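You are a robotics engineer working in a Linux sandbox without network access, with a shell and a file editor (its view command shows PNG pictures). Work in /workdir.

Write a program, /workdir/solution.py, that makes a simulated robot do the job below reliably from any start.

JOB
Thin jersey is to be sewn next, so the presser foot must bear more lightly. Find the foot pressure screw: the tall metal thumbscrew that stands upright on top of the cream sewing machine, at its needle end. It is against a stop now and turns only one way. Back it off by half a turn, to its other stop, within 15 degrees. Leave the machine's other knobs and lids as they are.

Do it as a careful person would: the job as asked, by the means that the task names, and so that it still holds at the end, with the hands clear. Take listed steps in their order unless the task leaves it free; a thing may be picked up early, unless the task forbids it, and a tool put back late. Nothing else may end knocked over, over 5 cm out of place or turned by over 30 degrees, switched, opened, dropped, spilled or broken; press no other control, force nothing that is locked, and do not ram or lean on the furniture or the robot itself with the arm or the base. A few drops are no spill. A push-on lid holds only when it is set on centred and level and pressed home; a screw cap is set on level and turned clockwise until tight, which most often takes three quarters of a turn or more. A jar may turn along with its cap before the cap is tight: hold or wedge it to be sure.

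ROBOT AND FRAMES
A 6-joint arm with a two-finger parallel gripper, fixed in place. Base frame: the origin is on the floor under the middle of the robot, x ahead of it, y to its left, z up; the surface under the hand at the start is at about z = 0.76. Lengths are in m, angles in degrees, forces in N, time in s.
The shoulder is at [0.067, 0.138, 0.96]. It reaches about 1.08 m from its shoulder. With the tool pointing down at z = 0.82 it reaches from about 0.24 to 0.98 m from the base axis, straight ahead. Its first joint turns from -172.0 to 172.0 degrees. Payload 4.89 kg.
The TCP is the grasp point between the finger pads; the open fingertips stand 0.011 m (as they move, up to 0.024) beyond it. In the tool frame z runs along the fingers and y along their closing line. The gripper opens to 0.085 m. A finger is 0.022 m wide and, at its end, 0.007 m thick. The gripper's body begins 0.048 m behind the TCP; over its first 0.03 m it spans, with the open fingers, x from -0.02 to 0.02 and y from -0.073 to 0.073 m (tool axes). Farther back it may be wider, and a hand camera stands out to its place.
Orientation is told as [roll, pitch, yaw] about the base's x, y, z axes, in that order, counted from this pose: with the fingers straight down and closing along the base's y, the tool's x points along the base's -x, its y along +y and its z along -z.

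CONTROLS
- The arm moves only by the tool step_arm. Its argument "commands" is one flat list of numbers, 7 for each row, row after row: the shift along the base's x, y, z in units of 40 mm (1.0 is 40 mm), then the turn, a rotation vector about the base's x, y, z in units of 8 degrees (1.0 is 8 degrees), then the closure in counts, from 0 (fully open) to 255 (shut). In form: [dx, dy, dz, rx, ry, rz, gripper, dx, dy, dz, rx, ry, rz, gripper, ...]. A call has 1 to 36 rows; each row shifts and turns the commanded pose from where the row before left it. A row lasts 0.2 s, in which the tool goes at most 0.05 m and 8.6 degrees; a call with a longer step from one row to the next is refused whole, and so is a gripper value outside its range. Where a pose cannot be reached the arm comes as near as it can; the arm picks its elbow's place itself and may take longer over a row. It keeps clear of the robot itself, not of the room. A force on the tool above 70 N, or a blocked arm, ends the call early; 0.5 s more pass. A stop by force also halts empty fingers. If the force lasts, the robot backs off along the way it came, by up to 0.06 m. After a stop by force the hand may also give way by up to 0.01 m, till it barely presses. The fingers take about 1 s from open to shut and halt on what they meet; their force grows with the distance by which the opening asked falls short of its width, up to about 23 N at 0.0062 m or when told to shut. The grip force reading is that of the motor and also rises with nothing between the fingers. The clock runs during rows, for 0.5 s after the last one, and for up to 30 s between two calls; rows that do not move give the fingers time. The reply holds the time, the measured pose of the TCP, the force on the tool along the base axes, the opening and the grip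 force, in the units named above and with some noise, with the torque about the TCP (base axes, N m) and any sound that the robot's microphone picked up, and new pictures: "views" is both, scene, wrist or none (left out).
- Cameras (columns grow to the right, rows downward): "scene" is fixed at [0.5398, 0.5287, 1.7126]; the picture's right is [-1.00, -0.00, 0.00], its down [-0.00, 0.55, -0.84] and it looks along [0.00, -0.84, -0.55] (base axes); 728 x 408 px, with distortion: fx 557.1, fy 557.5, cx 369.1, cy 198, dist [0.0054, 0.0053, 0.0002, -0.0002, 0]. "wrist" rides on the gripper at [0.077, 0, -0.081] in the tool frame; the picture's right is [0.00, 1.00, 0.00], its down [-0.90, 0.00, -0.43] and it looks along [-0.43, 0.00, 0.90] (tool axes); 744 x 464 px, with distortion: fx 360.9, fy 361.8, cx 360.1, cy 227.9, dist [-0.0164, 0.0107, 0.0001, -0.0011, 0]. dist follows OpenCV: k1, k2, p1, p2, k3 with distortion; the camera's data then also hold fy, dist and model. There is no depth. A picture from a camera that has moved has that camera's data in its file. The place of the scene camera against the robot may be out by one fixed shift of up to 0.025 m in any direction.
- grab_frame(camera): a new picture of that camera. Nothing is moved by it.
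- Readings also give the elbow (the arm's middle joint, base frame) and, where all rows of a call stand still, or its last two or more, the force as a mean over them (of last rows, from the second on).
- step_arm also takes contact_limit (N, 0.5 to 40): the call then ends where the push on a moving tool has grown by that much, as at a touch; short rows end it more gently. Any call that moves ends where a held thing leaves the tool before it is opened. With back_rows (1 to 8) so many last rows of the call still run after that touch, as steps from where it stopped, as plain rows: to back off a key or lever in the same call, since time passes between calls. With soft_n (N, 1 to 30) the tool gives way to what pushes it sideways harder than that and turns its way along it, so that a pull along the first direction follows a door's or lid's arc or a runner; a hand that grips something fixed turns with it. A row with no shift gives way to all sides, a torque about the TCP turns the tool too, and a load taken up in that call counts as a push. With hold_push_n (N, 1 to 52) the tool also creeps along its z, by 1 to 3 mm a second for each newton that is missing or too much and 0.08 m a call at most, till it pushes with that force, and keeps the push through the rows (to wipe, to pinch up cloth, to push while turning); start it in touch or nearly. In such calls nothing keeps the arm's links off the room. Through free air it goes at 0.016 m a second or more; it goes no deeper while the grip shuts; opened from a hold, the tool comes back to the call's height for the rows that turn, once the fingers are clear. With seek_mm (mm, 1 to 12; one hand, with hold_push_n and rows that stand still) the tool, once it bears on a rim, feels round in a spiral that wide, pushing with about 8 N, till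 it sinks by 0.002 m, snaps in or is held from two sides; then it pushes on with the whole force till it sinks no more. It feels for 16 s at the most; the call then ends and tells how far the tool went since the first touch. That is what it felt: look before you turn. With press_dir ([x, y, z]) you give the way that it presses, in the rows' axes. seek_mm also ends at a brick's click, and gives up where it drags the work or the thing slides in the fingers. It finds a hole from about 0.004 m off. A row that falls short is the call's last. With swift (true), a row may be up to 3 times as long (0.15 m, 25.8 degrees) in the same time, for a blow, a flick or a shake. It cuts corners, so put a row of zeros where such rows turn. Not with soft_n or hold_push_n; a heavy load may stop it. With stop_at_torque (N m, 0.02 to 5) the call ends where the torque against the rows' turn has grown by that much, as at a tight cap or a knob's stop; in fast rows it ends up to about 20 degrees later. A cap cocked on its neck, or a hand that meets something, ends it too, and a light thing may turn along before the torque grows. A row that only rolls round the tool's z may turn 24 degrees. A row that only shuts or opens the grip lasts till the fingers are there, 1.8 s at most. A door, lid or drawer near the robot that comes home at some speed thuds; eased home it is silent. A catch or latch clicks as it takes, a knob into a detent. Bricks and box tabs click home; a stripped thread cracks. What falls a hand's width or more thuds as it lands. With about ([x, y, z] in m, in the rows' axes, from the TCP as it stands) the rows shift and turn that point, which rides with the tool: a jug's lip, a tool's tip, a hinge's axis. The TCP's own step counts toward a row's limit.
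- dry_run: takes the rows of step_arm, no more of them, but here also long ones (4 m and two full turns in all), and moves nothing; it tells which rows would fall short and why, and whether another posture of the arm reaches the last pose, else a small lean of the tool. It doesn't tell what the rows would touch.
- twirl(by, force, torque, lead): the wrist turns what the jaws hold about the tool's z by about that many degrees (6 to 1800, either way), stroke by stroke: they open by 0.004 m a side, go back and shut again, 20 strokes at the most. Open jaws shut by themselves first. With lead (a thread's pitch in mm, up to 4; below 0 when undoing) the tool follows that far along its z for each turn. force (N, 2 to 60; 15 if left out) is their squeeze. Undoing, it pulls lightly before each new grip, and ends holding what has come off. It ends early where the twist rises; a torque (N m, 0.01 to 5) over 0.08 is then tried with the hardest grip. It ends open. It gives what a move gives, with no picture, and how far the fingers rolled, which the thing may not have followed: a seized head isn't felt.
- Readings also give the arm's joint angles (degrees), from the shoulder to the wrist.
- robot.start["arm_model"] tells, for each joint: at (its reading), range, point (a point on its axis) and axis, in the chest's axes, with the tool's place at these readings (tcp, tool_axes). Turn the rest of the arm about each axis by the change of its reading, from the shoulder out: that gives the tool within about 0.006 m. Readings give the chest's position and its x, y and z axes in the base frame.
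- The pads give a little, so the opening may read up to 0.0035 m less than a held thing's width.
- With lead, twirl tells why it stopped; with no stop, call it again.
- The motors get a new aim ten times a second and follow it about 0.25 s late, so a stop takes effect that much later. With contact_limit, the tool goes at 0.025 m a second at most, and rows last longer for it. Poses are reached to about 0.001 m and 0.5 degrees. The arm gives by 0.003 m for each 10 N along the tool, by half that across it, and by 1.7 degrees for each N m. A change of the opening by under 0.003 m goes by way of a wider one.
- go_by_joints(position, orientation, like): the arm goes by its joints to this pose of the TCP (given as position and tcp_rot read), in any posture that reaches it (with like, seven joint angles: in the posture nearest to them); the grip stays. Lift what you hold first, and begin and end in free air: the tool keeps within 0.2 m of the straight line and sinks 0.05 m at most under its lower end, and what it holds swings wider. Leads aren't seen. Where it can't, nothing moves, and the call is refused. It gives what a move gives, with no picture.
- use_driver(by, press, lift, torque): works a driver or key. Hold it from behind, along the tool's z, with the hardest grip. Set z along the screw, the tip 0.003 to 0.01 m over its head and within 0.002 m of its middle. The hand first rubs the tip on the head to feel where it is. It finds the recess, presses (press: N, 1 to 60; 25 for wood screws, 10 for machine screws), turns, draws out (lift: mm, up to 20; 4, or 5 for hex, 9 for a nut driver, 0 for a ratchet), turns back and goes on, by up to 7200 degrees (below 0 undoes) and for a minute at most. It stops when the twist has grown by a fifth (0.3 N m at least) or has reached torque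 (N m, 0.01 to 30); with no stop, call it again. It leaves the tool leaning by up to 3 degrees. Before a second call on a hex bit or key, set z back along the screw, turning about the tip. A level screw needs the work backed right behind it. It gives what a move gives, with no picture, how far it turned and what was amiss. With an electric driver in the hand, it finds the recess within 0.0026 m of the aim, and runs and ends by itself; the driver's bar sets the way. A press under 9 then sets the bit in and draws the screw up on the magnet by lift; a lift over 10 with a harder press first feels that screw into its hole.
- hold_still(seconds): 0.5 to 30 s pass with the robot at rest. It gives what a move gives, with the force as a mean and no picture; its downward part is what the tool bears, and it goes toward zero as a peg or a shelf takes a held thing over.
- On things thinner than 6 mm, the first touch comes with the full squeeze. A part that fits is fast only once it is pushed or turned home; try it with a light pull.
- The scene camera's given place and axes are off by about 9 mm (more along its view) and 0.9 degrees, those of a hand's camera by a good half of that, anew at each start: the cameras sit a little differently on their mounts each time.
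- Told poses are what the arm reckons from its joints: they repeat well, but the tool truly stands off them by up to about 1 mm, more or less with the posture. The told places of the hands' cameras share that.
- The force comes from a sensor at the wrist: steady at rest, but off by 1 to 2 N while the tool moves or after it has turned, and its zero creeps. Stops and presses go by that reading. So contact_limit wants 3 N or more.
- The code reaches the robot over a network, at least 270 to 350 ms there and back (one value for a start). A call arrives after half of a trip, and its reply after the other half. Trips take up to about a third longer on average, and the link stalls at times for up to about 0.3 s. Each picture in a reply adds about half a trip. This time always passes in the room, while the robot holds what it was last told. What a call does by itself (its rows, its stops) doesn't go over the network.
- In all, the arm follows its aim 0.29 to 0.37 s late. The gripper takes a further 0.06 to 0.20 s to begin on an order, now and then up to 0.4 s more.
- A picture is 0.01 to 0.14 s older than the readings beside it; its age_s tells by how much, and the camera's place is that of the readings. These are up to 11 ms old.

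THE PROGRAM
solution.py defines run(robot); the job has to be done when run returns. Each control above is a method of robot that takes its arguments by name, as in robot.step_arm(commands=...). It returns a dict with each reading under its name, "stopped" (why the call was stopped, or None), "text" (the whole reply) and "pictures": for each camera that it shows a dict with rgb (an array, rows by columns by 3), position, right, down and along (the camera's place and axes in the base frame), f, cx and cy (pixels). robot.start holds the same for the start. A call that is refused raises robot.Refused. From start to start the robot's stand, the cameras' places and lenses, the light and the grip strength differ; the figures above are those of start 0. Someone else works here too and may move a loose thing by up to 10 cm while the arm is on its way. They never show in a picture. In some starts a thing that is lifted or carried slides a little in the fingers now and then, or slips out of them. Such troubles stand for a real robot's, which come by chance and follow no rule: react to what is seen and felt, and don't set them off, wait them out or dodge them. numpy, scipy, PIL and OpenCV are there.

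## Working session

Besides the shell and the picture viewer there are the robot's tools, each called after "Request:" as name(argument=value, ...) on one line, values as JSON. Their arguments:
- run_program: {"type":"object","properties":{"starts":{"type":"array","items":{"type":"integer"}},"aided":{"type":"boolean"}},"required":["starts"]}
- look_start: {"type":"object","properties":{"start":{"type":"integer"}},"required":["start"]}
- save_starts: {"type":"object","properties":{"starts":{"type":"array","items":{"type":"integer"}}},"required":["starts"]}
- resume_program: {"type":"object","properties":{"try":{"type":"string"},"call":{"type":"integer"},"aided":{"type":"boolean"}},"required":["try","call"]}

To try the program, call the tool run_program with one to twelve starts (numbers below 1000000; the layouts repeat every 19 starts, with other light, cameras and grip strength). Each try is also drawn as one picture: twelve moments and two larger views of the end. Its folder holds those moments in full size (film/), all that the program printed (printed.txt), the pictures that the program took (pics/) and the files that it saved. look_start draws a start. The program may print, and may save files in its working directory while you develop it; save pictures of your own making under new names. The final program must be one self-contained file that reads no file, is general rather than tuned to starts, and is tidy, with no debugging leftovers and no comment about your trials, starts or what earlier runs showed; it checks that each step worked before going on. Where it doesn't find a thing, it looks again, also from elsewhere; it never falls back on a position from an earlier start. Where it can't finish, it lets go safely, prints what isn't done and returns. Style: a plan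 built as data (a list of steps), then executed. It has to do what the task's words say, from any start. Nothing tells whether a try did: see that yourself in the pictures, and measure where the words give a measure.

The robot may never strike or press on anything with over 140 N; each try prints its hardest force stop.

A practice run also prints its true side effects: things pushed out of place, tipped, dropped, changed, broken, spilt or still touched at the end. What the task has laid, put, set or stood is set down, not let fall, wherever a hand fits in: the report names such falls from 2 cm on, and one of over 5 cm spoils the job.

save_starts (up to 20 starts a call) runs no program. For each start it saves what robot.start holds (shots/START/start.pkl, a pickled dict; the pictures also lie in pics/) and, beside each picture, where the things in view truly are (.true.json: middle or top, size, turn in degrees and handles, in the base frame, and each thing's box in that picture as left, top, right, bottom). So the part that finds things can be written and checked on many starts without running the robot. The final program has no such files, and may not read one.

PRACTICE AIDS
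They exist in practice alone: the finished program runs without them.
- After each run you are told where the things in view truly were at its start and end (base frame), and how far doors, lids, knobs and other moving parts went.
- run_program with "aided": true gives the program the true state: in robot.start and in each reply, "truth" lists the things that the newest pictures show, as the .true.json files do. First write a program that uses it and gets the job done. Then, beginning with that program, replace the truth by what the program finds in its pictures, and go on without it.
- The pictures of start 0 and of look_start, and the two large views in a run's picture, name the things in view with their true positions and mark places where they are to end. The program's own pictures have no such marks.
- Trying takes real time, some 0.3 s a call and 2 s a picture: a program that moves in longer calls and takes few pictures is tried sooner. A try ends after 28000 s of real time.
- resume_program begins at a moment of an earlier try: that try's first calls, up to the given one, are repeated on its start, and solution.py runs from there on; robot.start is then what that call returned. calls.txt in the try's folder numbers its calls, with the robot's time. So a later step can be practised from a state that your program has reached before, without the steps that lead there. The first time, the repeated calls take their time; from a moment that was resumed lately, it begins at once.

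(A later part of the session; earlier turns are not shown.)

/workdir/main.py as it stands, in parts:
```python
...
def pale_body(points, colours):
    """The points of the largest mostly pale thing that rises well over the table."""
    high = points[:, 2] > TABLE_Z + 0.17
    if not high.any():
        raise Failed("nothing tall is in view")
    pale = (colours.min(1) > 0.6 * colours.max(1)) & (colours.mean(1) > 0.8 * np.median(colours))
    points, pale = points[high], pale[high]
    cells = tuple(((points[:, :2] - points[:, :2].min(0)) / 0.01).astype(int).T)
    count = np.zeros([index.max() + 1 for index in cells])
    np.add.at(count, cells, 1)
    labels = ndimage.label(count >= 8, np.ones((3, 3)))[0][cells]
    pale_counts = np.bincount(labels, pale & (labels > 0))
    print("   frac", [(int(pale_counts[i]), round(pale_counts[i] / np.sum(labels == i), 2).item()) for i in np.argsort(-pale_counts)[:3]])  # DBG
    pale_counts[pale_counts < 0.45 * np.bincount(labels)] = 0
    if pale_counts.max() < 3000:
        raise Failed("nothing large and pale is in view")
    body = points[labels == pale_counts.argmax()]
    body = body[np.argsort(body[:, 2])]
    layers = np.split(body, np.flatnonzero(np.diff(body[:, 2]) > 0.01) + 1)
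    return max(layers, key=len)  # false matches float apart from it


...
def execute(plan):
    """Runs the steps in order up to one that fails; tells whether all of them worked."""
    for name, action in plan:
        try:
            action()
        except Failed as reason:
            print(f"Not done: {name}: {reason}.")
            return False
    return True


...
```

```bash
cd /workdir && python - <<'EOF'
s=open('main.py').read()
s=s.replace("pale_counts < 0.45 * np.bincount(labels)","pale_counts < 0.5 * np.bincount(labels)")
s=s.replace('print(f"Not done: {name}: {reason}.")','print(f"Failed at {name}: {reason}.")')
open('main.py','w').write(s)
EOF
grep -v '# DBG' main.py > solution.py && python -c "import solution" && awk 'length>100' solution.py; python -m pyflakes solution.py 2>/dev/null; sed -n '1,56p;/^def pale_body/,/^def calibrate/p;/- the job/,$p' solution.py
```

```text
"""Back off the sewing machine's foot pressure screw by half a turn, to its other stop.

The wrist camera finds the machine by stereo and the screw by its outline; light touches
then place the screw exactly. A brown guard ends right beside the screw's head, so the head
is held at the very edge of the pads and turned in short strokes on the side that is free.

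Lengths are in m and angles in degrees. The machine's own axes are x toward its back,
y toward its needle end and z up; its heading is the direction of that x.
"""
from functools import partial

import cv2
import numpy as np
from scipy import ndimage
from scipy.optimize import least_squares
from scipy.spatial.transform import Rotation

TABLE_Z = 0.76
UP = np.array([0.0, 0.0, 1.0])

# The hand, in the base's axes with the fingers straight down.
SHIFT_UNIT, TURN_UNIT, MOST_ROWS = 0.04, 8.0, 36
OPEN, WIDE, LOOSE, SHUT = 0, 200, 215, 255
TIP_LENGTH = 0.024
PAD_HALF_WIDTH = 0.011
CAMERA_PLACE = np.array([-0.077, 0.0, 0.081])
CLEAR_SIGHT = np.array([0.33, 0.0, -0.944])  # a line of sight that passes the fingers
TOUCH_FORCE = 4.0
BUMP_FORCE = 8.0

# The screw's head (radius, height) and the guard's end, from the head's top in the machine's axes.
HEAD_RADIUS = 0.0043
HEAD_PROFILE = [(0.002, 0.0), (0.0041, -0.0024), (HEAD_RADIUS, -0.009)]
GUARD_CORNERS = np.array([[-0.030, 0.0003, 0.0045], [-0.004, -0.0011, -0.0025],
                          [-0.004, -0.0153, -0.0025], [-0.030, -0.0135, 0.0045]])

# Looking: places (y) to survey the table from, shifts for stereo, close views (yaw, tilt).
SURVEY_X, SURVEY_Z, SURVEY_TILT = 0.44, 1.35, 30
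SURVEY_PLACES = [0.0, -0.1, 0.1, -0.2, 0.2]
STEREO_SHIFTS = [(0, -0.04, 0), (0.02, 0, 0.03), (0, 0.04, 0), (0, 0, 0)]
CLOSE_VIEWS = [(20, 28), (0, 30), (-30, 30), (-60, 28), (-90, 30), (-90, 8), (-55, 0), (-25, 12)]
CLOSE_RANGE = 0.19
LEAST_HEAD_MATCH, LEAST_GUARD_MATCH = 0.13, 0.25

# Turning: the hand clears the guard within half a stroke of FREE_YAW.
FREE_YAW, STROKE, MOST_STROKES = 32.0, 34.0, 14
CLOCKWISE = -1
TRAVEL, TOLERANCE = 180.0, 10.0
GRIP_OFFSET = PAD_HALF_WIDTH - 0.0028
GRIP_DEPTH = 0.0075
HOVER, CLEARANCE = 0.008, 0.1
STOP_TORQUE = 0.08
GIVE = 8.0  # the hand may turn this far on a screw that stands still before the torque stops it


class Failed(Exception):
def pale_body(points, colours):
    """The points of the largest mostly pale thing that rises well over the table."""
    high = points[:, 2] > TABLE_Z + 0.17
    if not high.any():
        raise Failed("nothing tall is in view")
    pale = (colours.min(1) > 0.6 * colours.max(1)) & (colours.mean(1) > 0.8 * np.median(colours))
    points, pale = points[high], pale[high]
    cells = tuple(((points[:, :2] - points[:, :2].min(0)) / 0.01).astype(int).T)
    count = np.zeros([index.max() + 1 for index in cells])
    np.add.at(count, cells, 1)
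    labels = ndimage.label(count >= 8, np.ones((3, 3)))[0][cells]
    pale_counts = np.bincount(labels, pale & (labels > 0))
    pale_counts[pale_counts < 0.5 * np.bincount(labels)] = 0
    if pale_counts.max() < 3000:
        raise Failed("nothing large and pale is in view")
    body = points[labels == pale_counts.argmax()]
    body = body[np.argsort(body[:, 2])]
    layers = np.split(body, np.flatnonzero(np.diff(body[:, 2]) > 0.01) + 1)
    return max(layers, key=len)  # false matches float apart from it


def find_needle_end(views):
    """The crest of the machine's needle end, which is its taller one, and its heading."""
    body = pale_body(*point_cloud(views))
    across, along = np.linalg.eigh(np.cov(body[:, :2].T))[1].T
    width = np.ptp(np.percentile(body[:, :2] @ across, [0.5, 99.5]))
    station = body[:, :2] @ along
    first, last = np.percentile(station, [0.5, 99.5])
    ends = [body[station < first + 0.07], body[station > last - 0.07]]
    tops = [np.percentile(end[:, 2], 97) for end in ends]
    if not (0.3 < last - first < 0.65 and 0.06 < width < 0.25
            and min(tops) + 0.02 < max(tops) < TABLE_Z + 0.42):
        raise Failed("no whole sewing machine is in view")
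    along = along * np.sign(tops[1] - tops[0])
    back = np.array([along[1], -along[0]])
    end = ends[np.argmax(tops)]
    crest = end[end[:, 2] > max(tops) - 0.015, :2]
    place = along * np.median(crest @ along) + back * np.percentile(crest @ back, 85)
    return np.append(place, max(tops)), np.degrees(np.arctan2(back[1], back[0]))


def calibrate(views):
# ---------------------------------------------------------------- the job

class Job:
    """The steps of the job, and what they have learnt of the screw."""

    def __init__(self, robot):
        self.hand = Hand(robot)
        self.top = self.heading = None
        self.way, self.turned, self.strokes_left = CLOCKWISE, 0.0, MOST_STROKES

    def pose(self, out, height, swing=0.0):
        """The hand out from the screw on its free side, the fingertips at a height over its top."""
        rotation = attitude(self.heading + FREE_YAW + swing)
        return self.top + rotation.apply([out, 0, height + TIP_LENGTH]), rotation

    def free_axes(self):
        """The level ways out from the screw and along the fingers' closing line."""
        return attitude(self.heading + FREE_YAW).apply(np.eye(3)[:2])

    def correct(self, way, felt):
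        """Takes the screw's place along one way from a felt point."""
        error = (felt - self.top) @ way
        if abs(error) > 0.005:
            raise Failed("what the fingers met is not where the screw was seen")
        self.top = self.top + error * way

    def see_screw(self, y):
        """Finds the machine from a place over the table, then the screw from all round it."""
        hand = self.hand
        hand.grip = OPEN
        _, y_now, z_now = hand.position
        hand.move(np.array([SURVEY_X, y_now, max(SURVEY_Z, z_now)]), attitude(0))
        survey = [hand.look(np.add([SURVEY_X, y, SURVEY_Z], shift), attitude(0, SURVEY_TILT))
                  for shift in STEREO_SHIFTS]
        crest, heading = find_needle_end(survey)
        close = []
        for yaw, tilt in CLOSE_VIEWS:
            rotation = attitude(heading + yaw, tilt)
            place = crest - rotation.apply(CLOSE_RANGE * CLEAR_SIGHT + CAMERA_PLACE)
            close.append(hand.look(place, rotation))
        calibrate(survey + close)
        self.top, self.heading = find_screw(close, crest, heading)

    def feel_top(self):
        """Touches the head from above with the shut fingers."""
        self.hand.set_grip(SHUT)
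        self.hand.move(*self.pose(GRIP_OFFSET, 0.045))
        self.hand.creep(*self.pose(GRIP_OFFSET, HOVER))
        self.correct(UP, self.hand.touch(-(HOVER + 0.006) * UP) - TIP_LENGTH * UP)
        self.hand.move(*self.pose(GRIP_OFFSET, HOVER))

    def feel_side(self):
        """Touches the head from its free side with the edge of the shut fingers."""
        out, _ = self.free_axes()
        touching = PAD_HALF_WIDTH + HEAD_RADIUS
        self.hand.move(*self.pose(touching + 0.006, HOVER))
        self.hand.creep(*self.pose(touching + 0.006, -GRIP_DEPTH))
        self.correct(out, self.hand.touch(-0.012 * out) - touching * out)
        self.hand.move(*self.pose(touching + 0.006, HOVER), pace=0.005)

    def straddle(self):
        """Lowers the parted fingers round the head, and centres them by a touch with each pad."""
        _, across = self.free_axes()
        self.hand.set_grip(WIDE)
        self.hand.move(*self.pose(GRIP_OFFSET, HOVER))
        self.hand.creep(*self.pose(GRIP_OFFSET, -GRIP_DEPTH))
        gap = self.hand.gap
        left = self.hand.touch(0.011 * across)
        self.hand.move(left - 0.004 * across, self.hand.rotation)
        right = self.hand.touch(-0.011 * across)
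        width = gap - (left - right) @ across
        if abs(width - 2 * HEAD_RADIUS) > 0.004:
            raise Failed("what stands between the fingers is not the screw's head")
        self.correct(across, (left + right) / 2)
        self.hand.move(*self.pose(GRIP_OFFSET, -GRIP_DEPTH))
        self.hand.set_grip(LOOSE)

    def check_hold(self):
        if abs(self.hand.gap - 2 * HEAD_RADIUS) > 0.004:
            raise Failed("the fingers do not hold the screw's head")

    def stroke(self):
        """Grips the head, turns it by a stroke or up to a stop and lets go; gives the turn made."""
        hand = self.hand
        hand.move(*self.pose(GRIP_OFFSET, -GRIP_DEPTH, -self.way * STROKE / 2),
                  contact_limit=BUMP_FORCE)
        hand.set_grip(SHUT)
        self.check_hold()
        before = hand.rotation
        hand.step(12, turn=self.way * STROKE * UP, rest=0,
                  about=(self.top - hand.position).tolist(), stop_at_torque=STOP_TORQUE)
        turned = self.way * (hand.rotation * before.inv()).as_rotvec(degrees=True) @ UP
        self.check_hold()
        hand.set_grip(LOOSE)
        return turned

    def turn(self):
        """Turns the way that is free, till a fresh grip finds the screw held by its other stop."""
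        while self.strokes_left:
            turned = self.stroke()
            self.strokes_left -= 1
            if turned > GIVE:
                self.turned += turned
            elif self.turned > TRAVEL - TOLERANCE:
                return
            elif not self.turned:
                self.way = -self.way
        raise Failed(f"no stop was felt at half a turn; the hand turned {self.turned:.0f} degrees")

    def withdraw(self):
        """Lets go of what is held and rises straight up, clear of the machine."""
        hand = self.hand
        if hand.grip == SHUT and hand.gap > HEAD_RADIUS / 2:
            hand.set_grip(LOOSE)
        if hand.position[2] + CLEARANCE < SURVEY_Z:
            hand.move(hand.position + CLEARANCE * UP, hand.rotation, pace=0.008)


def build_plan(job, place):
    """The job's steps as (name, action), beginning with a look from one place."""
    return [("finding the screw", partial(job.see_screw, place)),
            ("feeling the top of its head", job.feel_top),
            ("feeling the side of its head", job.feel_side),
            ("centring the fingers on its head", job.straddle),
            ("turning it to its other stop", job.turn)]


def execute(plan):
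    """Runs the steps in order up to one that fails; tells whether all of them worked."""
    for name, action in plan:
        try:
            action()
        except Failed as reason:
            print(f"Failed at {name}: {reason}.")
            return False
    return True


def run(robot):
    job = Job(robot)
    for place in SURVEY_PLACES:
        done = execute(build_plan(job, place))
        clear = execute([("taking the hand clear", job.withdraw)])
        if done:
            print("The foot pressure screw is backed off to its other stop.")
            return
        if not (clear and job.strokes_left):
            break
    print("Not done: the foot pressure screw is not known to be at its other stop.")
```

Request:
run_program(starts=[200,201,202,203,204,205,206,207,208,209,210,211])

```text
start 200: the program ran to its end; ended at 146 s after 59 calls; force stops 0; side effects: none; picture: runs/015_start200/film.png
truly, at the start (base frame, m): foot pressure knob middle [0.752, -0.049, 1.074], turned to 0.0 degrees (shut 0.0, open 180.0)
truly, at the end (base frame, m): foot pressure knob middle [0.752, -0.049, 1.074], turned to 178.7 degrees (shut 0.0, open 180.0); oil filler lid middle [0.736, -0.185, 1.058], turned to -0.0 degrees (shut 0.0, open 110.0); thread cone middle [1.0, -0.047, 1.124], turned 20.0 degrees; thread cone middle [0.998, -0.006, 1.124], turned -27.0 degrees; thread cone middle [1.003, -0.093, 1.124], turned 67.0 degrees; thread cone middle [0.994, 0.053, 1.124], turned -74.0 degrees; slim thread cone middle [1.001, -0.134, 1.124], turned 114.0 degrees; slim thread cone middle [0.989, 0.088, 1.124], turned -121.0 degrees; thread cone middle [1.01, -0.176, 1.124], turned 161.0 degrees; thread cone middle [0.992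, 0.125, 1.124], turned -168.0 degrees; presser foot lever middle [0.812, -0.03, 0.904], turned to -0.0 degrees (shut 0.0, open 70.0); lamp adapter middle [1.033, 0.05, 1.33], turned -90.0 degrees; mini thread cone middle [1.003, -0.209, 1.105], turned -152.0 degrees; slim thread cone middle [0.985, 0.162, 1.124], turned 145.0 degrees; needle bar middle [0.738, -0.052, 0.883], slid to 0.0 (shut 0.0, open 0.018); left needle tension knob middle [0.658, -0.303, 1.031], turned to 90.0 degrees (shut 0.0, open 180.0)
truly, parts that move: foot pressure knob turns from 0 (shut) to 180 (open) degrees: 0 at the start, 0 to 180 on the way, 178.7 at the end; oil filler lid turns from 0 (shut) to 110 (open) degrees: -0 at the start, -0 to -0 on the way, -0 at the end; left needle tension knob turns from 0 (shut) to 180 (open) degrees: 90 at the start, 90 to 90 on the way, 90 at the end; presser foot lever turns from 0 (shut) to 70 (open) degrees: -0 at the start, -0 to -0 on the way, -0 at the end; needle bar slides from 0 (shut) to 18 (open) mm: 0 at the start, 0 to 0 on the way, 0 at the end; middle needle tension knob turns from 0 (shut) to 180 (open) degrees: 90 at the start, 90 to 90 on the way, 90 at the end; presser foot slides from 0 (shut) to 8 (open) mm: -0 at the start, -0 to -0 on the way, -0 at the end
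The foot pressure screw is backed off to its other stop.

start 201: the program ran to its end; ended at 143 s after 59 calls; force stops 0; side effects: none; picture: runs/015_start201/film.png
truly, at the start (base frame, m): foot pressure knob middle [0.752, -0.099, 1.074], turned to 0.0 degrees (shut 0.0, open 180.0)
truly, at the end (base frame, m): foot pressure knob middle [0.752, -0.099, 1.074], turned to 178.0 degrees (shut 0.0, open 180.0); oil filler lid middle [0.736, -0.235, 1.058], turned to -0.0 degrees (shut 0.0, open 110.0); thread cone middle [1.0, -0.097, 1.124], turned 20.0 degrees; thread cone middle [0.998, -0.056, 1.124], turned -27.0 degrees; thread cone middle [1.003, -0.143, 1.124], turned 67.0 degrees; thread cone middle [0.994, 0.003, 1.124], turned -74.0 degrees; slim thread cone middle [1.001, -0.185, 1.124], turned 114.0 degrees; slim thread cone middle [0.989, 0.038, 1.124], turned -121.0 degrees; thread cone middle [1.01, -0.226, 1.124], turned 161.0 degrees; thread cone middle [0.993, 0.074, 1.124], turned -168.0 degrees; presser foot lever middle [0.812, -0.08, 0.904], turned to -0.0 degrees (shut 0.0, open 70.0); mini thread cone middle [1.003, -0.259, 1.105], turned -152.0 degrees; left needle tension knob middle [0.658, -0.353, 1.031], turned to 90.0 degrees (shut 0.0, open 180.0); thread cone middle [1.01, -0.293, 1.124], turned -105.0 degrees; lamp lead middle [0.976, -0.055, 0.949]; presser foot middle [0.747, -0.102, 0.853], slid to -0.0 (shut 0.0, open 0.008)
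truly, parts that move: foot pressure knob turns from 0 (shut) to 180 (open) degrees: 0 at the start, 0 to 179.3 on the way, 178 at the end; oil filler lid turns from 0 (shut) to 110 (open) degrees: -0 at the start, -0 to -0 on the way, -0 at the end; left needle tension knob turns from 0 (shut) to 180 (open) degrees: 90 at the start, 90 to 90 on the way, 90 at the end; presser foot lever turns from 0 (shut) to 70 (open) degrees: -0 at the start, -0 to -0 on the way, -0 at the end; presser foot slides from 0 (shut) to 8 (open) mm: -0 at the start, -0 to -0 on the way, -0 at the end; middle needle tension knob turns from 0 (shut) to 180 (open) degrees: 90 at the start, 90 to 90 on the way, 90 at the end
The foot pressure screw is backed off to its other stop.

start 202: the program ran to its end; ended at 138 s after 59 calls; force stops 0; side effects: none; picture: runs/015_start202/film.png
truly, at the start (base frame, m): foot pressure knob middle [0.752, -0.149, 1.074], turned to 0.0 degrees (shut 0.0, open 180.0)
truly, at the end (base frame, m): foot pressure knob middle [0.752, -0.149, 1.074], turned to 178.0 degrees (shut 0.0, open 180.0); oil filler lid middle [0.736, -0.285, 1.058], turned to -0.0 degrees (shut 0.0, open 110.0); thread cone middle [1.0, -0.147, 1.124], turned 20.0 degrees; thread cone middle [0.998, -0.106, 1.124], turned -27.0 degrees; thread cone middle [1.003, -0.193, 1.124], turned 67.0 degrees; thread cone middle [0.994, -0.047, 1.124], turned -74.0 degrees; slim thread cone middle [1.001, -0.235, 1.124], turned 114.0 degrees; slim thread cone middle [0.989, -0.012, 1.124], turned -121.0 degrees; thread cone middle [1.01, -0.276, 1.124], turned 161.0 degrees; thread cone middle [0.993, 0.024, 1.124], turned -168.0 degrees; presser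 foot lever middle [0.812, -0.13, 0.904], turned to -0.0 degrees (shut 0.0, open 70.0); slim thread cone middle [0.985, 0.062, 1.124], turned 145.0 degrees; slim thread cone middle [0.981, 0.092, 1.124], turned 98.0 degrees; lamp lead middle [0.976, -0.105, 0.949]; extension cord plug middle [0.966, 0.135, 1.38], turned -90.0 degrees; thread cone middle [0.98, 0.18, 1.124], turned 51.0 degrees
truly, parts that move: foot pressure knob turns from 0 (shut) to 180 (open) degrees: 0 at the start, 0 to 178 on the way, 178 at the end; oil filler lid turns from 0 (shut) to 110 (open) degrees: -0 at the start, -0 to -0 on the way, -0 at the end; presser foot lever turns from 0 (shut) to 70 (open) degrees: -0 at the start, -0 to -0 on the way, -0 at the end; left needle tension knob turns from 0 (shut) to 180 (open) degrees: 90 at the start, 90 to 90 on the way, 90 at the end; middle needle tension knob turns from 0 (shut) to 180 (open) degrees: 90 at the start, 90 to 90 on the way, 90 at the end; presser foot slides from 0 (shut) to 8 (open) mm: -0 at the start, -0 to -0 on the way, -0 at the end
The foot pressure screw is backed off to its other stop.

start 203: the program ran to its end; ended at 144 s after 59 calls; force stops 0; side effects: none; picture: runs/015_start203/film.png
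truly, at the start (base frame, m): foot pressure knob middle [0.752, -0.049, 1.074], turned to 0.0 degrees (shut 0.0, open 180.0)
truly, at the end (base frame, m): foot pressure knob middle [0.752, -0.049, 1.074], turned to 177.1 degrees (shut 0.0, open 180.0); oil filler lid middle [0.736, -0.185, 1.058], turned to -0.0 degrees (shut 0.0, open 110.0); thread cone middle [1.0, -0.047, 1.124], turned 20.0 degrees; thread cone middle [1.003, -0.093, 1.124], turned 67.0 degrees; slim thread cone middle [1.001, -0.135, 1.124], turned 114.0 degrees; thread cone middle [1.01, -0.176, 1.124], turned 161.0 degrees; thread cone middle [0.993, 0.124, 1.124], turned -168.0 degrees; thread cone middle [1.01, -0.243, 1.124], turned -105.0 degrees; lamp lead middle [0.976, -0.005, 0.949]; thread cone middle [1.013, -0.283, 1.124], turned -58.0 degrees; phone middle [0.655, -0.124, 0.818], turned 90.0 degrees; extension cord middle [0.972, 0.216, 0.976]; slim thread cone middle [1.016, -0.374, 1.124], turned -11.0 degrees; short thread cone middle [0.903, 0.012, 0.798], turned -90.0 degrees; looper cover door middle [0.676, -0.246, 0.812], turned to -0.0 degrees (shut 0.0, open 80.0)
truly, parts that move: foot pressure knob turns from 0 (shut) to 180 (open) degrees: 0 at the start, 0 to 177.4 on the way, 177.1 at the end; left needle tension knob turns from 0 (shut) to 180 (open) degrees: 90 at the start, 90 to 90 on the way, 90 at the end; oil filler lid turns from 0 (shut) to 110 (open) degrees: -0 at the start, -0 to -0 on the way, -0 at the end; middle needle tension knob turns from 0 (shut) to 180 (open) degrees: 90 at the start, 90 to 90 on the way, 90 at the end; presser foot lever turns from 0 (shut) to 70 (open) degrees: -0 at the start, -0 to -0 on the way, -0 at the end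; right needle tension knob turns from 0 (shut) to 180 (open) degrees: 90 at the start, 90 to 90 on the way, 90 at the end; looper cover door turns from 0 (shut) to 80 (open) degrees: -0 at the start, -0 to -0 on the way, -0 at the end
The foot pressure screw is backed off to its other stop.

start 204: the program ran to its end; ended at 148 s after 59 calls; force stops 0; side effects: none; picture: runs/015_start204/film.png
truly, at the start (base frame, m): foot pressure knob middle [0.752, -0.099, 1.074], turned to 0.0 degrees (shut 0.0, open 180.0)
truly, at the end (base frame, m): foot pressure knob middle [0.752, -0.099, 1.074], turned to 177.5 degrees (shut 0.0, open 180.0); oil filler lid middle [0.736, -0.235, 1.058], turned to -0.0 degrees (shut 0.0, open 110.0); thread cone middle [1.0, -0.097, 1.124], turned 20.0 degrees; thread cone middle [0.998, -0.056, 1.124], turned -27.0 degrees; thread cone middle [1.003, -0.143, 1.124], turned 67.0 degrees; thread cone middle [0.994, 0.003, 1.124], turned -74.0 degrees; slim thread cone middle [1.001, -0.185, 1.124], turned 114.0 degrees; slim thread cone middle [0.989, 0.038, 1.124], turned -121.0 degrees; thread cone middle [1.01, -0.226, 1.124], turned 161.0 degrees; thread cone middle [0.993, 0.074, 1.124], turned -168.0 degrees; mini thread cone middle [1.003, -0.259, 1.105], turned -152.0 degrees; slim thread cone middle [0.985, 0.112, 1.124], turned 145.0 degrees; thread cone middle [1.01, -0.293, 1.124], turned -105.0 degrees; slim thread cone middle [0.981, 0.142, 1.124], turned 98.0 degrees; lamp lead middle [0.976, -0.055, 0.949]; thread cone middle [1.012, -0.333, 1.124], turned -58.0 degrees
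truly, parts that move: foot pressure knob turns from 0 (shut) to 180 (open) degrees: 0 at the start, 0 to 177.7 on the way, 177.5 at the end; oil filler lid turns from 0 (shut) to 110 (open) degrees: -0 at the start, -0 to -0 on the way, -0 at the end; presser foot lever turns from 0 (shut) to 70 (open) degrees: -0 at the start, -0 to -0 on the way, -0 at the end; left needle tension knob turns from 0 (shut) to 180 (open) degrees: 90 at the start, 90 to 90 on the way, 90 at the end; presser foot slides from 0 (shut) to 8 (open) mm: -0 at the start, -0 to -0 on the way, -0 at the end
The foot pressure screw is backed off to its other stop.

start 205: the program ran to its end; ended at 146 s after 59 calls; force stops 0; side effects: none; picture: runs/015_start205/film.png
truly, at the start (base frame, m): foot pressure knob middle [0.752, -0.099, 1.074], turned to 0.0 degrees (shut 0.0, open 180.0)
truly, at the end (base frame, m): foot pressure knob middle [0.752, -0.099, 1.074], turned to 177.6 degrees (shut 0.0, open 180.0); oil filler lid middle [0.736, -0.235, 1.058], turned to -0.0 degrees (shut 0.0, open 110.0); thread cone middle [1.0, -0.097, 1.124], turned 20.0 degrees; thread cone middle [0.998, -0.056, 1.124], turned -27.0 degrees; thread cone middle [1.003, -0.143, 1.124], turned 67.0 degrees; thread cone middle [0.994, 0.003, 1.124], turned -74.0 degrees; slim thread cone middle [1.001, -0.185, 1.124], turned 114.0 degrees; slim thread cone middle [0.989, 0.038, 1.124], turned -121.0 degrees; thread cone middle [1.01, -0.226, 1.124], turned 161.0 degrees; thread cone middle [0.993, 0.074, 1.124], turned -168.0 degrees; presser foot lever middle [0.812, -0.08, 0.904], turned to -0.0 degrees (shut 0.0, open 70.0); mini thread cone middle [1.003, -0.259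, 1.105], turned -152.0 degrees; left needle tension knob middle [0.658, -0.353, 1.031], turned to 90.0 degrees (shut 0.0, open 180.0); thread cone middle [1.01, -0.293, 1.124], turned -105.0 degrees; lamp lead middle [0.976, -0.055, 0.949]; thread cone middle [1.012, -0.333, 1.124], turned -58.0 degrees
truly, parts that move: foot pressure knob turns from 0 (shut) to 180 (open) degrees: 0 at the start, 0 to 179.1 on the way, 177.6 at the end; oil filler lid turns from 0 (shut) to 110 (open) degrees: -0 at the start, -0 to -0 on the way, -0 at the end; left needle tension knob turns from 0 (shut) to 180 (open) degrees: 90 at the start, 90 to 90 on the way, 90 at the end; presser foot lever turns from 0 (shut) to 70 (open) degrees: -0 at the start, -0 to -0 on the way, -0 at the end; middle needle tension knob turns from 0 (shut) to 180 (open) degrees: 90 at the start, 90 to 90 on the way, 90 at the end; presser foot slides from 0 (shut) to 8 (open) mm: -0 at the start, -0 to -0 on the way, -0 at the end
The foot pressure screw is backed off to its other stop.

start 206: the program ran to its end; ended at 156 s after 63 calls; force stops 0; side effects: none; picture: runs/015_start206/film.png
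truly, at the start (base frame, m): foot pressure knob middle [0.752, -0.099, 1.074], turned to 0.0 degrees (shut 0.0, open 180.0)
truly, at the end (base frame, m): foot pressure knob middle [0.752, -0.099, 1.074], turned to 177.8 degrees (shut 0.0, open 180.0); oil filler lid middle [0.736, -0.235, 1.058], turned to -0.0 degrees (shut 0.0, open 110.0); thread cone middle [1.0, -0.097, 1.124], turned 20.0 degrees; thread cone middle [1.003, -0.143, 1.124], turned 67.0 degrees; slim thread cone middle [1.001, -0.185, 1.124], turned 114.0 degrees; thread cone middle [1.01, -0.226, 1.124], turned 161.0 degrees; mini thread cone middle [1.003, -0.259, 1.105], turned -152.0 degrees; thread cone middle [1.01, -0.293, 1.124], turned -105.0 degrees; lamp lead middle [0.976, -0.055, 0.949]; thread cone middle [1.012, -0.333, 1.124], turned -58.0 degrees; phone middle [0.655, -0.174, 0.818], turned 90.0 degrees; extension cord middle [0.972, 0.166, 0.976]; slim thread cone middle [1.016, -0.424, 1.124], turned -11.0 degrees; short thread cone middle [0.903, -0.038, 0.798], turned -90.0 degrees; looper cover door middle [0.676, -0.296, 0.812], turned to -0.0 degrees (shut 0.0, open 80.0)
truly, parts that move: foot pressure knob turns from 0 (shut) to 180 (open) degrees: 0 at the start, 0 to 180 on the way, 177.8 at the end; left needle tension knob turns from 0 (shut) to 180 (open) degrees: 90 at the start, 90 to 90 on the way, 90 at the end; oil filler lid turns from 0 (shut) to 110 (open) degrees: -0 at the start, -0 to -0 on the way, -0 at the end; middle needle tension knob turns from 0 (shut) to 180 (open) degrees: 90 at the start, 90 to 90 on the way, 90 at the end; presser foot lever turns from 0 (shut) to 70 (open) degrees: -0 at the start, -0 to -0 on the way, -0 at the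 end; right needle tension knob turns from 0 (shut) to 180 (open) degrees: 90 at the start, 90 to 90 on the way, 90 at the end; presser foot slides from 0 (shut) to 8 (open) mm: -0 at the start, -0 to -0 on the way, -0 at the end; looper cover door turns from 0 (shut) to 80 (open) degrees: -0 at the start, -0 to -0 on the way, -0 at the end
The foot pressure screw is backed off to its other stop.

start 207: the program ran to its end; ended at 137 s after 59 calls; force stops 0; side effects: none; picture: runs/015_start207/film.png
truly, at the start (base frame, m): foot pressure knob middle [0.752, -0.099, 1.074], turned to 0.0 degrees (shut 0.0, open 180.0); oil filler lid middle [0.736, -0.235, 1.058], turned to -0.0 degrees (shut 0.0, open 110.0); left needle tension knob middle [0.658, -0.353, 1.031], turned to 90.0 degrees (shut 0.0, open 180.0)
truly, at the end (base frame, m): foot pressure knob middle [0.752, -0.099, 1.074], turned to 178.1 degrees (shut 0.0, open 180.0); oil filler lid middle [0.736, -0.235, 1.058], turned to -0.0 degrees (shut 0.0, open 110.0); thread cone middle [1.0, -0.097, 1.124], turned 20.0 degrees; thread cone middle [0.998, -0.056, 1.124], turned -27.0 degrees; thread cone middle [1.003, -0.143, 1.124], turned 67.0 degrees; thread cone middle [0.994, 0.003, 1.124], turned -74.0 degrees; slim thread cone middle [1.001, -0.185, 1.124], turned 114.0 degrees; slim thread cone middle [0.989, 0.038, 1.124], turned -121.0 degrees; thread cone middle [1.01, -0.226, 1.124], turned 161.0 degrees; thread cone middle [0.993, 0.074, 1.124], turned -168.0 degrees; presser foot lever middle [0.812, -0.08, 0.904], turned to -0.0 degrees (shut 0.0, open 70.0); lamp adapter middle [1.033, 0.0, 1.33], turned -90.0 degrees; mini thread cone middle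 [1.003, -0.259, 1.105], turned -152.0 degrees; slim thread cone middle [0.985, 0.112, 1.124], turned 145.0 degrees; left needle tension knob middle [0.658, -0.353, 1.031], turned to 90.0 degrees (shut 0.0, open 180.0); thread cone middle [1.01, -0.293, 1.124], turned -105.0 degrees
truly, parts that move: foot pressure knob turns from 0 (shut) to 180 (open) degrees: 0 at the start, 0 to 178.1 on the way, 178.1 at the end; oil filler lid turns from 0 (shut) to 110 (open) degrees: -0 at the start, -0 to -0 on the way, -0 at the end; left needle tension knob turns from 0 (shut) to 180 (open) degrees: 90 at the start, 90 to 90 on the way, 90 at the end; presser foot lever turns from 0 (shut) to 70 (open) degrees: -0 at the start, -0 to -0 on the way, -0 at the end; middle needle tension knob turns from 0 (shut) to 180 (open) degrees: 90 at the start, 90 to 90 on the way, 90 at the end; presser foot slides from 0 (shut) to 8 (open) mm: -0 at the start, -0 to -0 on the way, -0 at the end
The foot pressure screw is backed off to its other stop.

start 208: the program ran to its end; ended at 148 s after 59 calls; force stops 0; side effects: none; picture: runs/015_start208/film.png
truly, at the start (base frame, m): foot pressure knob middle [0.752, -0.099, 1.074], turned to 0.0 degrees (shut 0.0, open 180.0)
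truly, at the end (base frame, m): foot pressure knob middle [0.752, -0.099, 1.074], turned to 177.9 degrees (shut 0.0, open 180.0); oil filler lid middle [0.736, -0.235, 1.058], turned to -0.0 degrees (shut 0.0, open 110.0); thread cone middle [1.0, -0.097, 1.124], turned 20.0 degrees; thread cone middle [0.998, -0.056, 1.124], turned -27.0 degrees; thread cone middle [1.003, -0.143, 1.124], turned 67.0 degrees; thread cone middle [0.994, 0.003, 1.124], turned -74.0 degrees; slim thread cone middle [1.001, -0.184, 1.124], turned 114.0 degrees; thread cone middle [1.01, -0.226, 1.124], turned 161.0 degrees; thread cone middle [0.992, 0.075, 1.124], turned -168.0 degrees; presser foot lever middle [0.812, -0.08, 0.904], turned to -0.0 degrees (shut 0.0, open 70.0); mini thread cone middle [1.003, -0.259, 1.105], turned -152.0 degrees; left needle tension knob middle [0.658, -0.353, 1.031], turned to 90.0 degrees (shut 0.0, open 180.0); thread cone middle [1.01, -0.293, 1.124], turned -105.0 degrees; lamp lead middle [0.976, -0.055, 0.949]; presser foot middle [0.747, -0.101, 0.853], slid to -0.0 (shut 0.0, open 0.008); thread cone middle [1.013, -0.333, 1.124], turned -58.0 degrees
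truly, parts that move: foot pressure knob turns from 0 (shut) to 180 (open) degrees: 0 at the start, 0 to 179 on the way, 177.9 at the end; oil filler lid turns from 0 (shut) to 110 (open) degrees: -0 at the start, -0 to -0 on the way, -0 at the end; left needle tension knob turns from 0 (shut) to 180 (open) degrees: 90 at the start, 90 to 90 on the way, 90 at the end; presser foot lever turns from 0 (shut) to 70 (open) degrees: -0 at the start, -0 to -0 on the way, -0 at the end; presser foot slides from 0 (shut) to 8 (open) mm: -0 at the start, -0 to -0 on the way, -0 at the end; middle needle tension knob turns from 0 (shut) to 180 (open) degrees: 90 at the start, 90 to 90 on the way, 90 at the end
The foot pressure screw is backed off to its other stop.

start 209: the program ran to its end; ended at 146 s after 59 calls; force stops 0; side effects: none; picture: runs/015_start209/film.png
truly, at the start (base frame, m): foot pressure knob middle [0.752, -0.149, 1.074], turned to 0.0 degrees (shut 0.0, open 180.0)
truly, at the end (base frame, m): foot pressure knob middle [0.752, -0.149, 1.074], turned to 177.6 degrees (shut 0.0, open 180.0); oil filler lid middle [0.736, -0.285, 1.058], turned to -0.0 degrees (shut 0.0, open 110.0); thread cone middle [1.0, -0.147, 1.124], turned 20.0 degrees; thread cone middle [0.998, -0.106, 1.124], turned -27.0 degrees; thread cone middle [1.003, -0.193, 1.124], turned 67.0 degrees; thread cone middle [0.994, -0.047, 1.124], turned -74.0 degrees; slim thread cone middle [1.001, -0.235, 1.124], turned 114.0 degrees; slim thread cone middle [0.989, -0.012, 1.124], turned -121.0 degrees; thread cone middle [1.01, -0.276, 1.124], turned 161.0 degrees; thread cone middle [0.993, 0.024, 1.124], turned -168.0 degrees; presser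 foot lever middle [0.812, -0.13, 0.904], turned to -0.0 degrees (shut 0.0, open 70.0); lamp adapter middle [1.033, -0.05, 1.33], turned -90.0 degrees; mini thread cone middle [1.003, -0.309, 1.105], turned -152.0 degrees; slim thread cone middle [0.985, 0.062, 1.124], turned 145.0 degrees; left needle tension knob middle [0.658, -0.403, 1.031], turned to 90.0 degrees (shut 0.0, open 180.0); thread cone middle [1.01, -0.343, 1.124], turned -105.0 degrees
truly, parts that move: foot pressure knob turns from 0 (shut) to 180 (open) degrees: 0 at the start, 0 to 177.9 on the way, 177.6 at the end; oil filler lid turns from 0 (shut) to 110 (open) degrees: -0 at the start, -0 to -0 on the way, -0 at the end; left needle tension knob turns from 0 (shut) to 180 (open) degrees: 90 at the start, 90 to 90 on the way, 90 at the end; presser foot lever turns from 0 (shut) to 70 (open) degrees: -0 at the start, -0 to -0 on the way, -0 at the end; presser foot slides from 0 (shut) to 8 (open) mm: -0 at the start, -0 to -0 on the way, -0 at the end; middle needle tension knob turns from 0 (shut) to 180 (open) degrees: 90 at the start, 90 to 90 on the way, 90 at the end
The foot pressure screw is backed off to its other stop.

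start 210: the program ran to its end; ended at 145 s after 59 calls; force stops 0; side effects: none; picture: runs/015_start210/film.png
truly, at the start (base frame, m): foot pressure knob middle [0.752, -0.049, 1.074], turned to 0.0 degrees (shut 0.0, open 180.0)
truly, at the end (base frame, m): foot pressure knob middle [0.752, -0.049, 1.074], turned to 179.0 degrees (shut 0.0, open 180.0); oil filler lid middle [0.736, -0.185, 1.058], turned to -0.0 degrees (shut 0.0, open 110.0); thread cone middle [1.0, -0.047, 1.124], turned 20.0 degrees; thread cone middle [0.998, -0.006, 1.124], turned -27.0 degrees; thread cone middle [1.003, -0.093, 1.124], turned 67.0 degrees; thread cone middle [0.994, 0.053, 1.124], turned -74.0 degrees; slim thread cone middle [1.001, -0.135, 1.124], turned 114.0 degrees; slim thread cone middle [0.989, 0.088, 1.124], turned -121.0 degrees; thread cone middle [1.01, -0.176, 1.124], turned 161.0 degrees; thread cone middle [0.993, 0.124, 1.124], turned -168.0 degrees; lamp adapter middle [1.033, 0.05, 1.33], turned -90.0 degrees; mini thread cone middle [1.003, -0.209, 1.105], turned -152.0 degrees; slim thread cone middle [0.985, 0.162, 1.124], turned 145.0 degrees; thread cone middle [1.01, -0.243, 1.124], turned -105.0 degrees; slim thread cone middle [0.981, 0.192, 1.124], turned 98.0 degrees; lamp lead middle [0.976, -0.005, 0.949]
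truly, parts that move: foot pressure knob turns from 0 (shut) to 180 (open) degrees: 0 at the start, 0 to 180 on the way, 179 at the end; oil filler lid turns from 0 (shut) to 110 (open) degrees: -0 at the start, -0 to -0 on the way, -0 at the end; presser foot lever turns from 0 (shut) to 70 (open) degrees: -0 at the start, -0 to -0 on the way, -0 at the end; left needle tension knob turns from 0 (shut) to 180 (open) degrees: 90 at the start, 90 to 90 on the way, 90 at the end; middle needle tension knob turns from 0 (shut) to 180 (open) degrees: 90 at the start, 90 to 90 on the way, 90 at the end
The foot pressure screw is backed off to its other stop.

start 211: the program ran to its end; ended at 148 s after 59 calls; force stops 0; side effects: none; picture: runs/015_start211/film.png
truly, at the start (base frame, m): foot pressure knob middle [0.752, -0.099, 1.074], turned to 0.0 degrees (shut 0.0, open 180.0)
truly, at the end (base frame, m): foot pressure knob middle [0.752, -0.099, 1.074], turned to 176.9 degrees (shut 0.0, open 180.0); oil filler lid middle [0.736, -0.235, 1.058], turned to -0.0 degrees (shut 0.0, open 110.0); thread cone middle [1.0, -0.097, 1.124], turned 20.0 degrees; thread cone middle [0.998, -0.056, 1.124], turned -27.0 degrees; thread cone middle [1.003, -0.143, 1.124], turned 67.0 degrees; thread cone middle [0.994, 0.003, 1.124], turned -74.0 degrees; slim thread cone middle [1.001, -0.184, 1.124], turned 114.0 degrees; slim thread cone middle [0.989, 0.038, 1.124], turned -121.0 degrees; thread cone middle [1.01, -0.226, 1.124], turned 161.0 degrees; thread cone middle [0.992, 0.075, 1.124], turned -168.0 degrees; slim thread cone middle [0.985, 0.112, 1.124], turned 145.0 degrees; slim thread cone middle [0.981, 0.143, 1.124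], turned 98.0 degrees; lamp lead middle [0.976, -0.055, 0.949]; extension cord plug middle [0.966, 0.185, 1.38], turned -90.0 degrees; thread cone middle [0.98, 0.231, 1.124], turned 51.0 degrees; phone middle [0.655, -0.174, 0.818], turned 90.0 degrees
truly, parts that move: foot pressure knob turns from 0 (shut) to 180 (open) degrees: 0 at the start, 0 to 177.8 on the way, 176.9 at the end; left needle tension knob turns from 0 (shut) to 180 (open) degrees: 90 at the start, 90 to 90 on the way, 90 at the end; oil filler lid turns from 0 (shut) to 110 (open) degrees: -0 at the start, -0 to -0 on the way, -0 at the end; presser foot lever turns from 0 (shut) to 70 (open) degrees: -0 at the start, -0 to -0 on the way, -0 at the end; middle needle tension knob turns from 0 (shut) to 180 (open) degrees: 90 at the start, 90 to 90 on the way, 90 at the end; right needle tension knob turns from 0 (shut) to 180 (open) degrees: 90 at the start, 90 to 90 on the way, 90 at the end
The foot pressure screw is backed off to its other stop.
```

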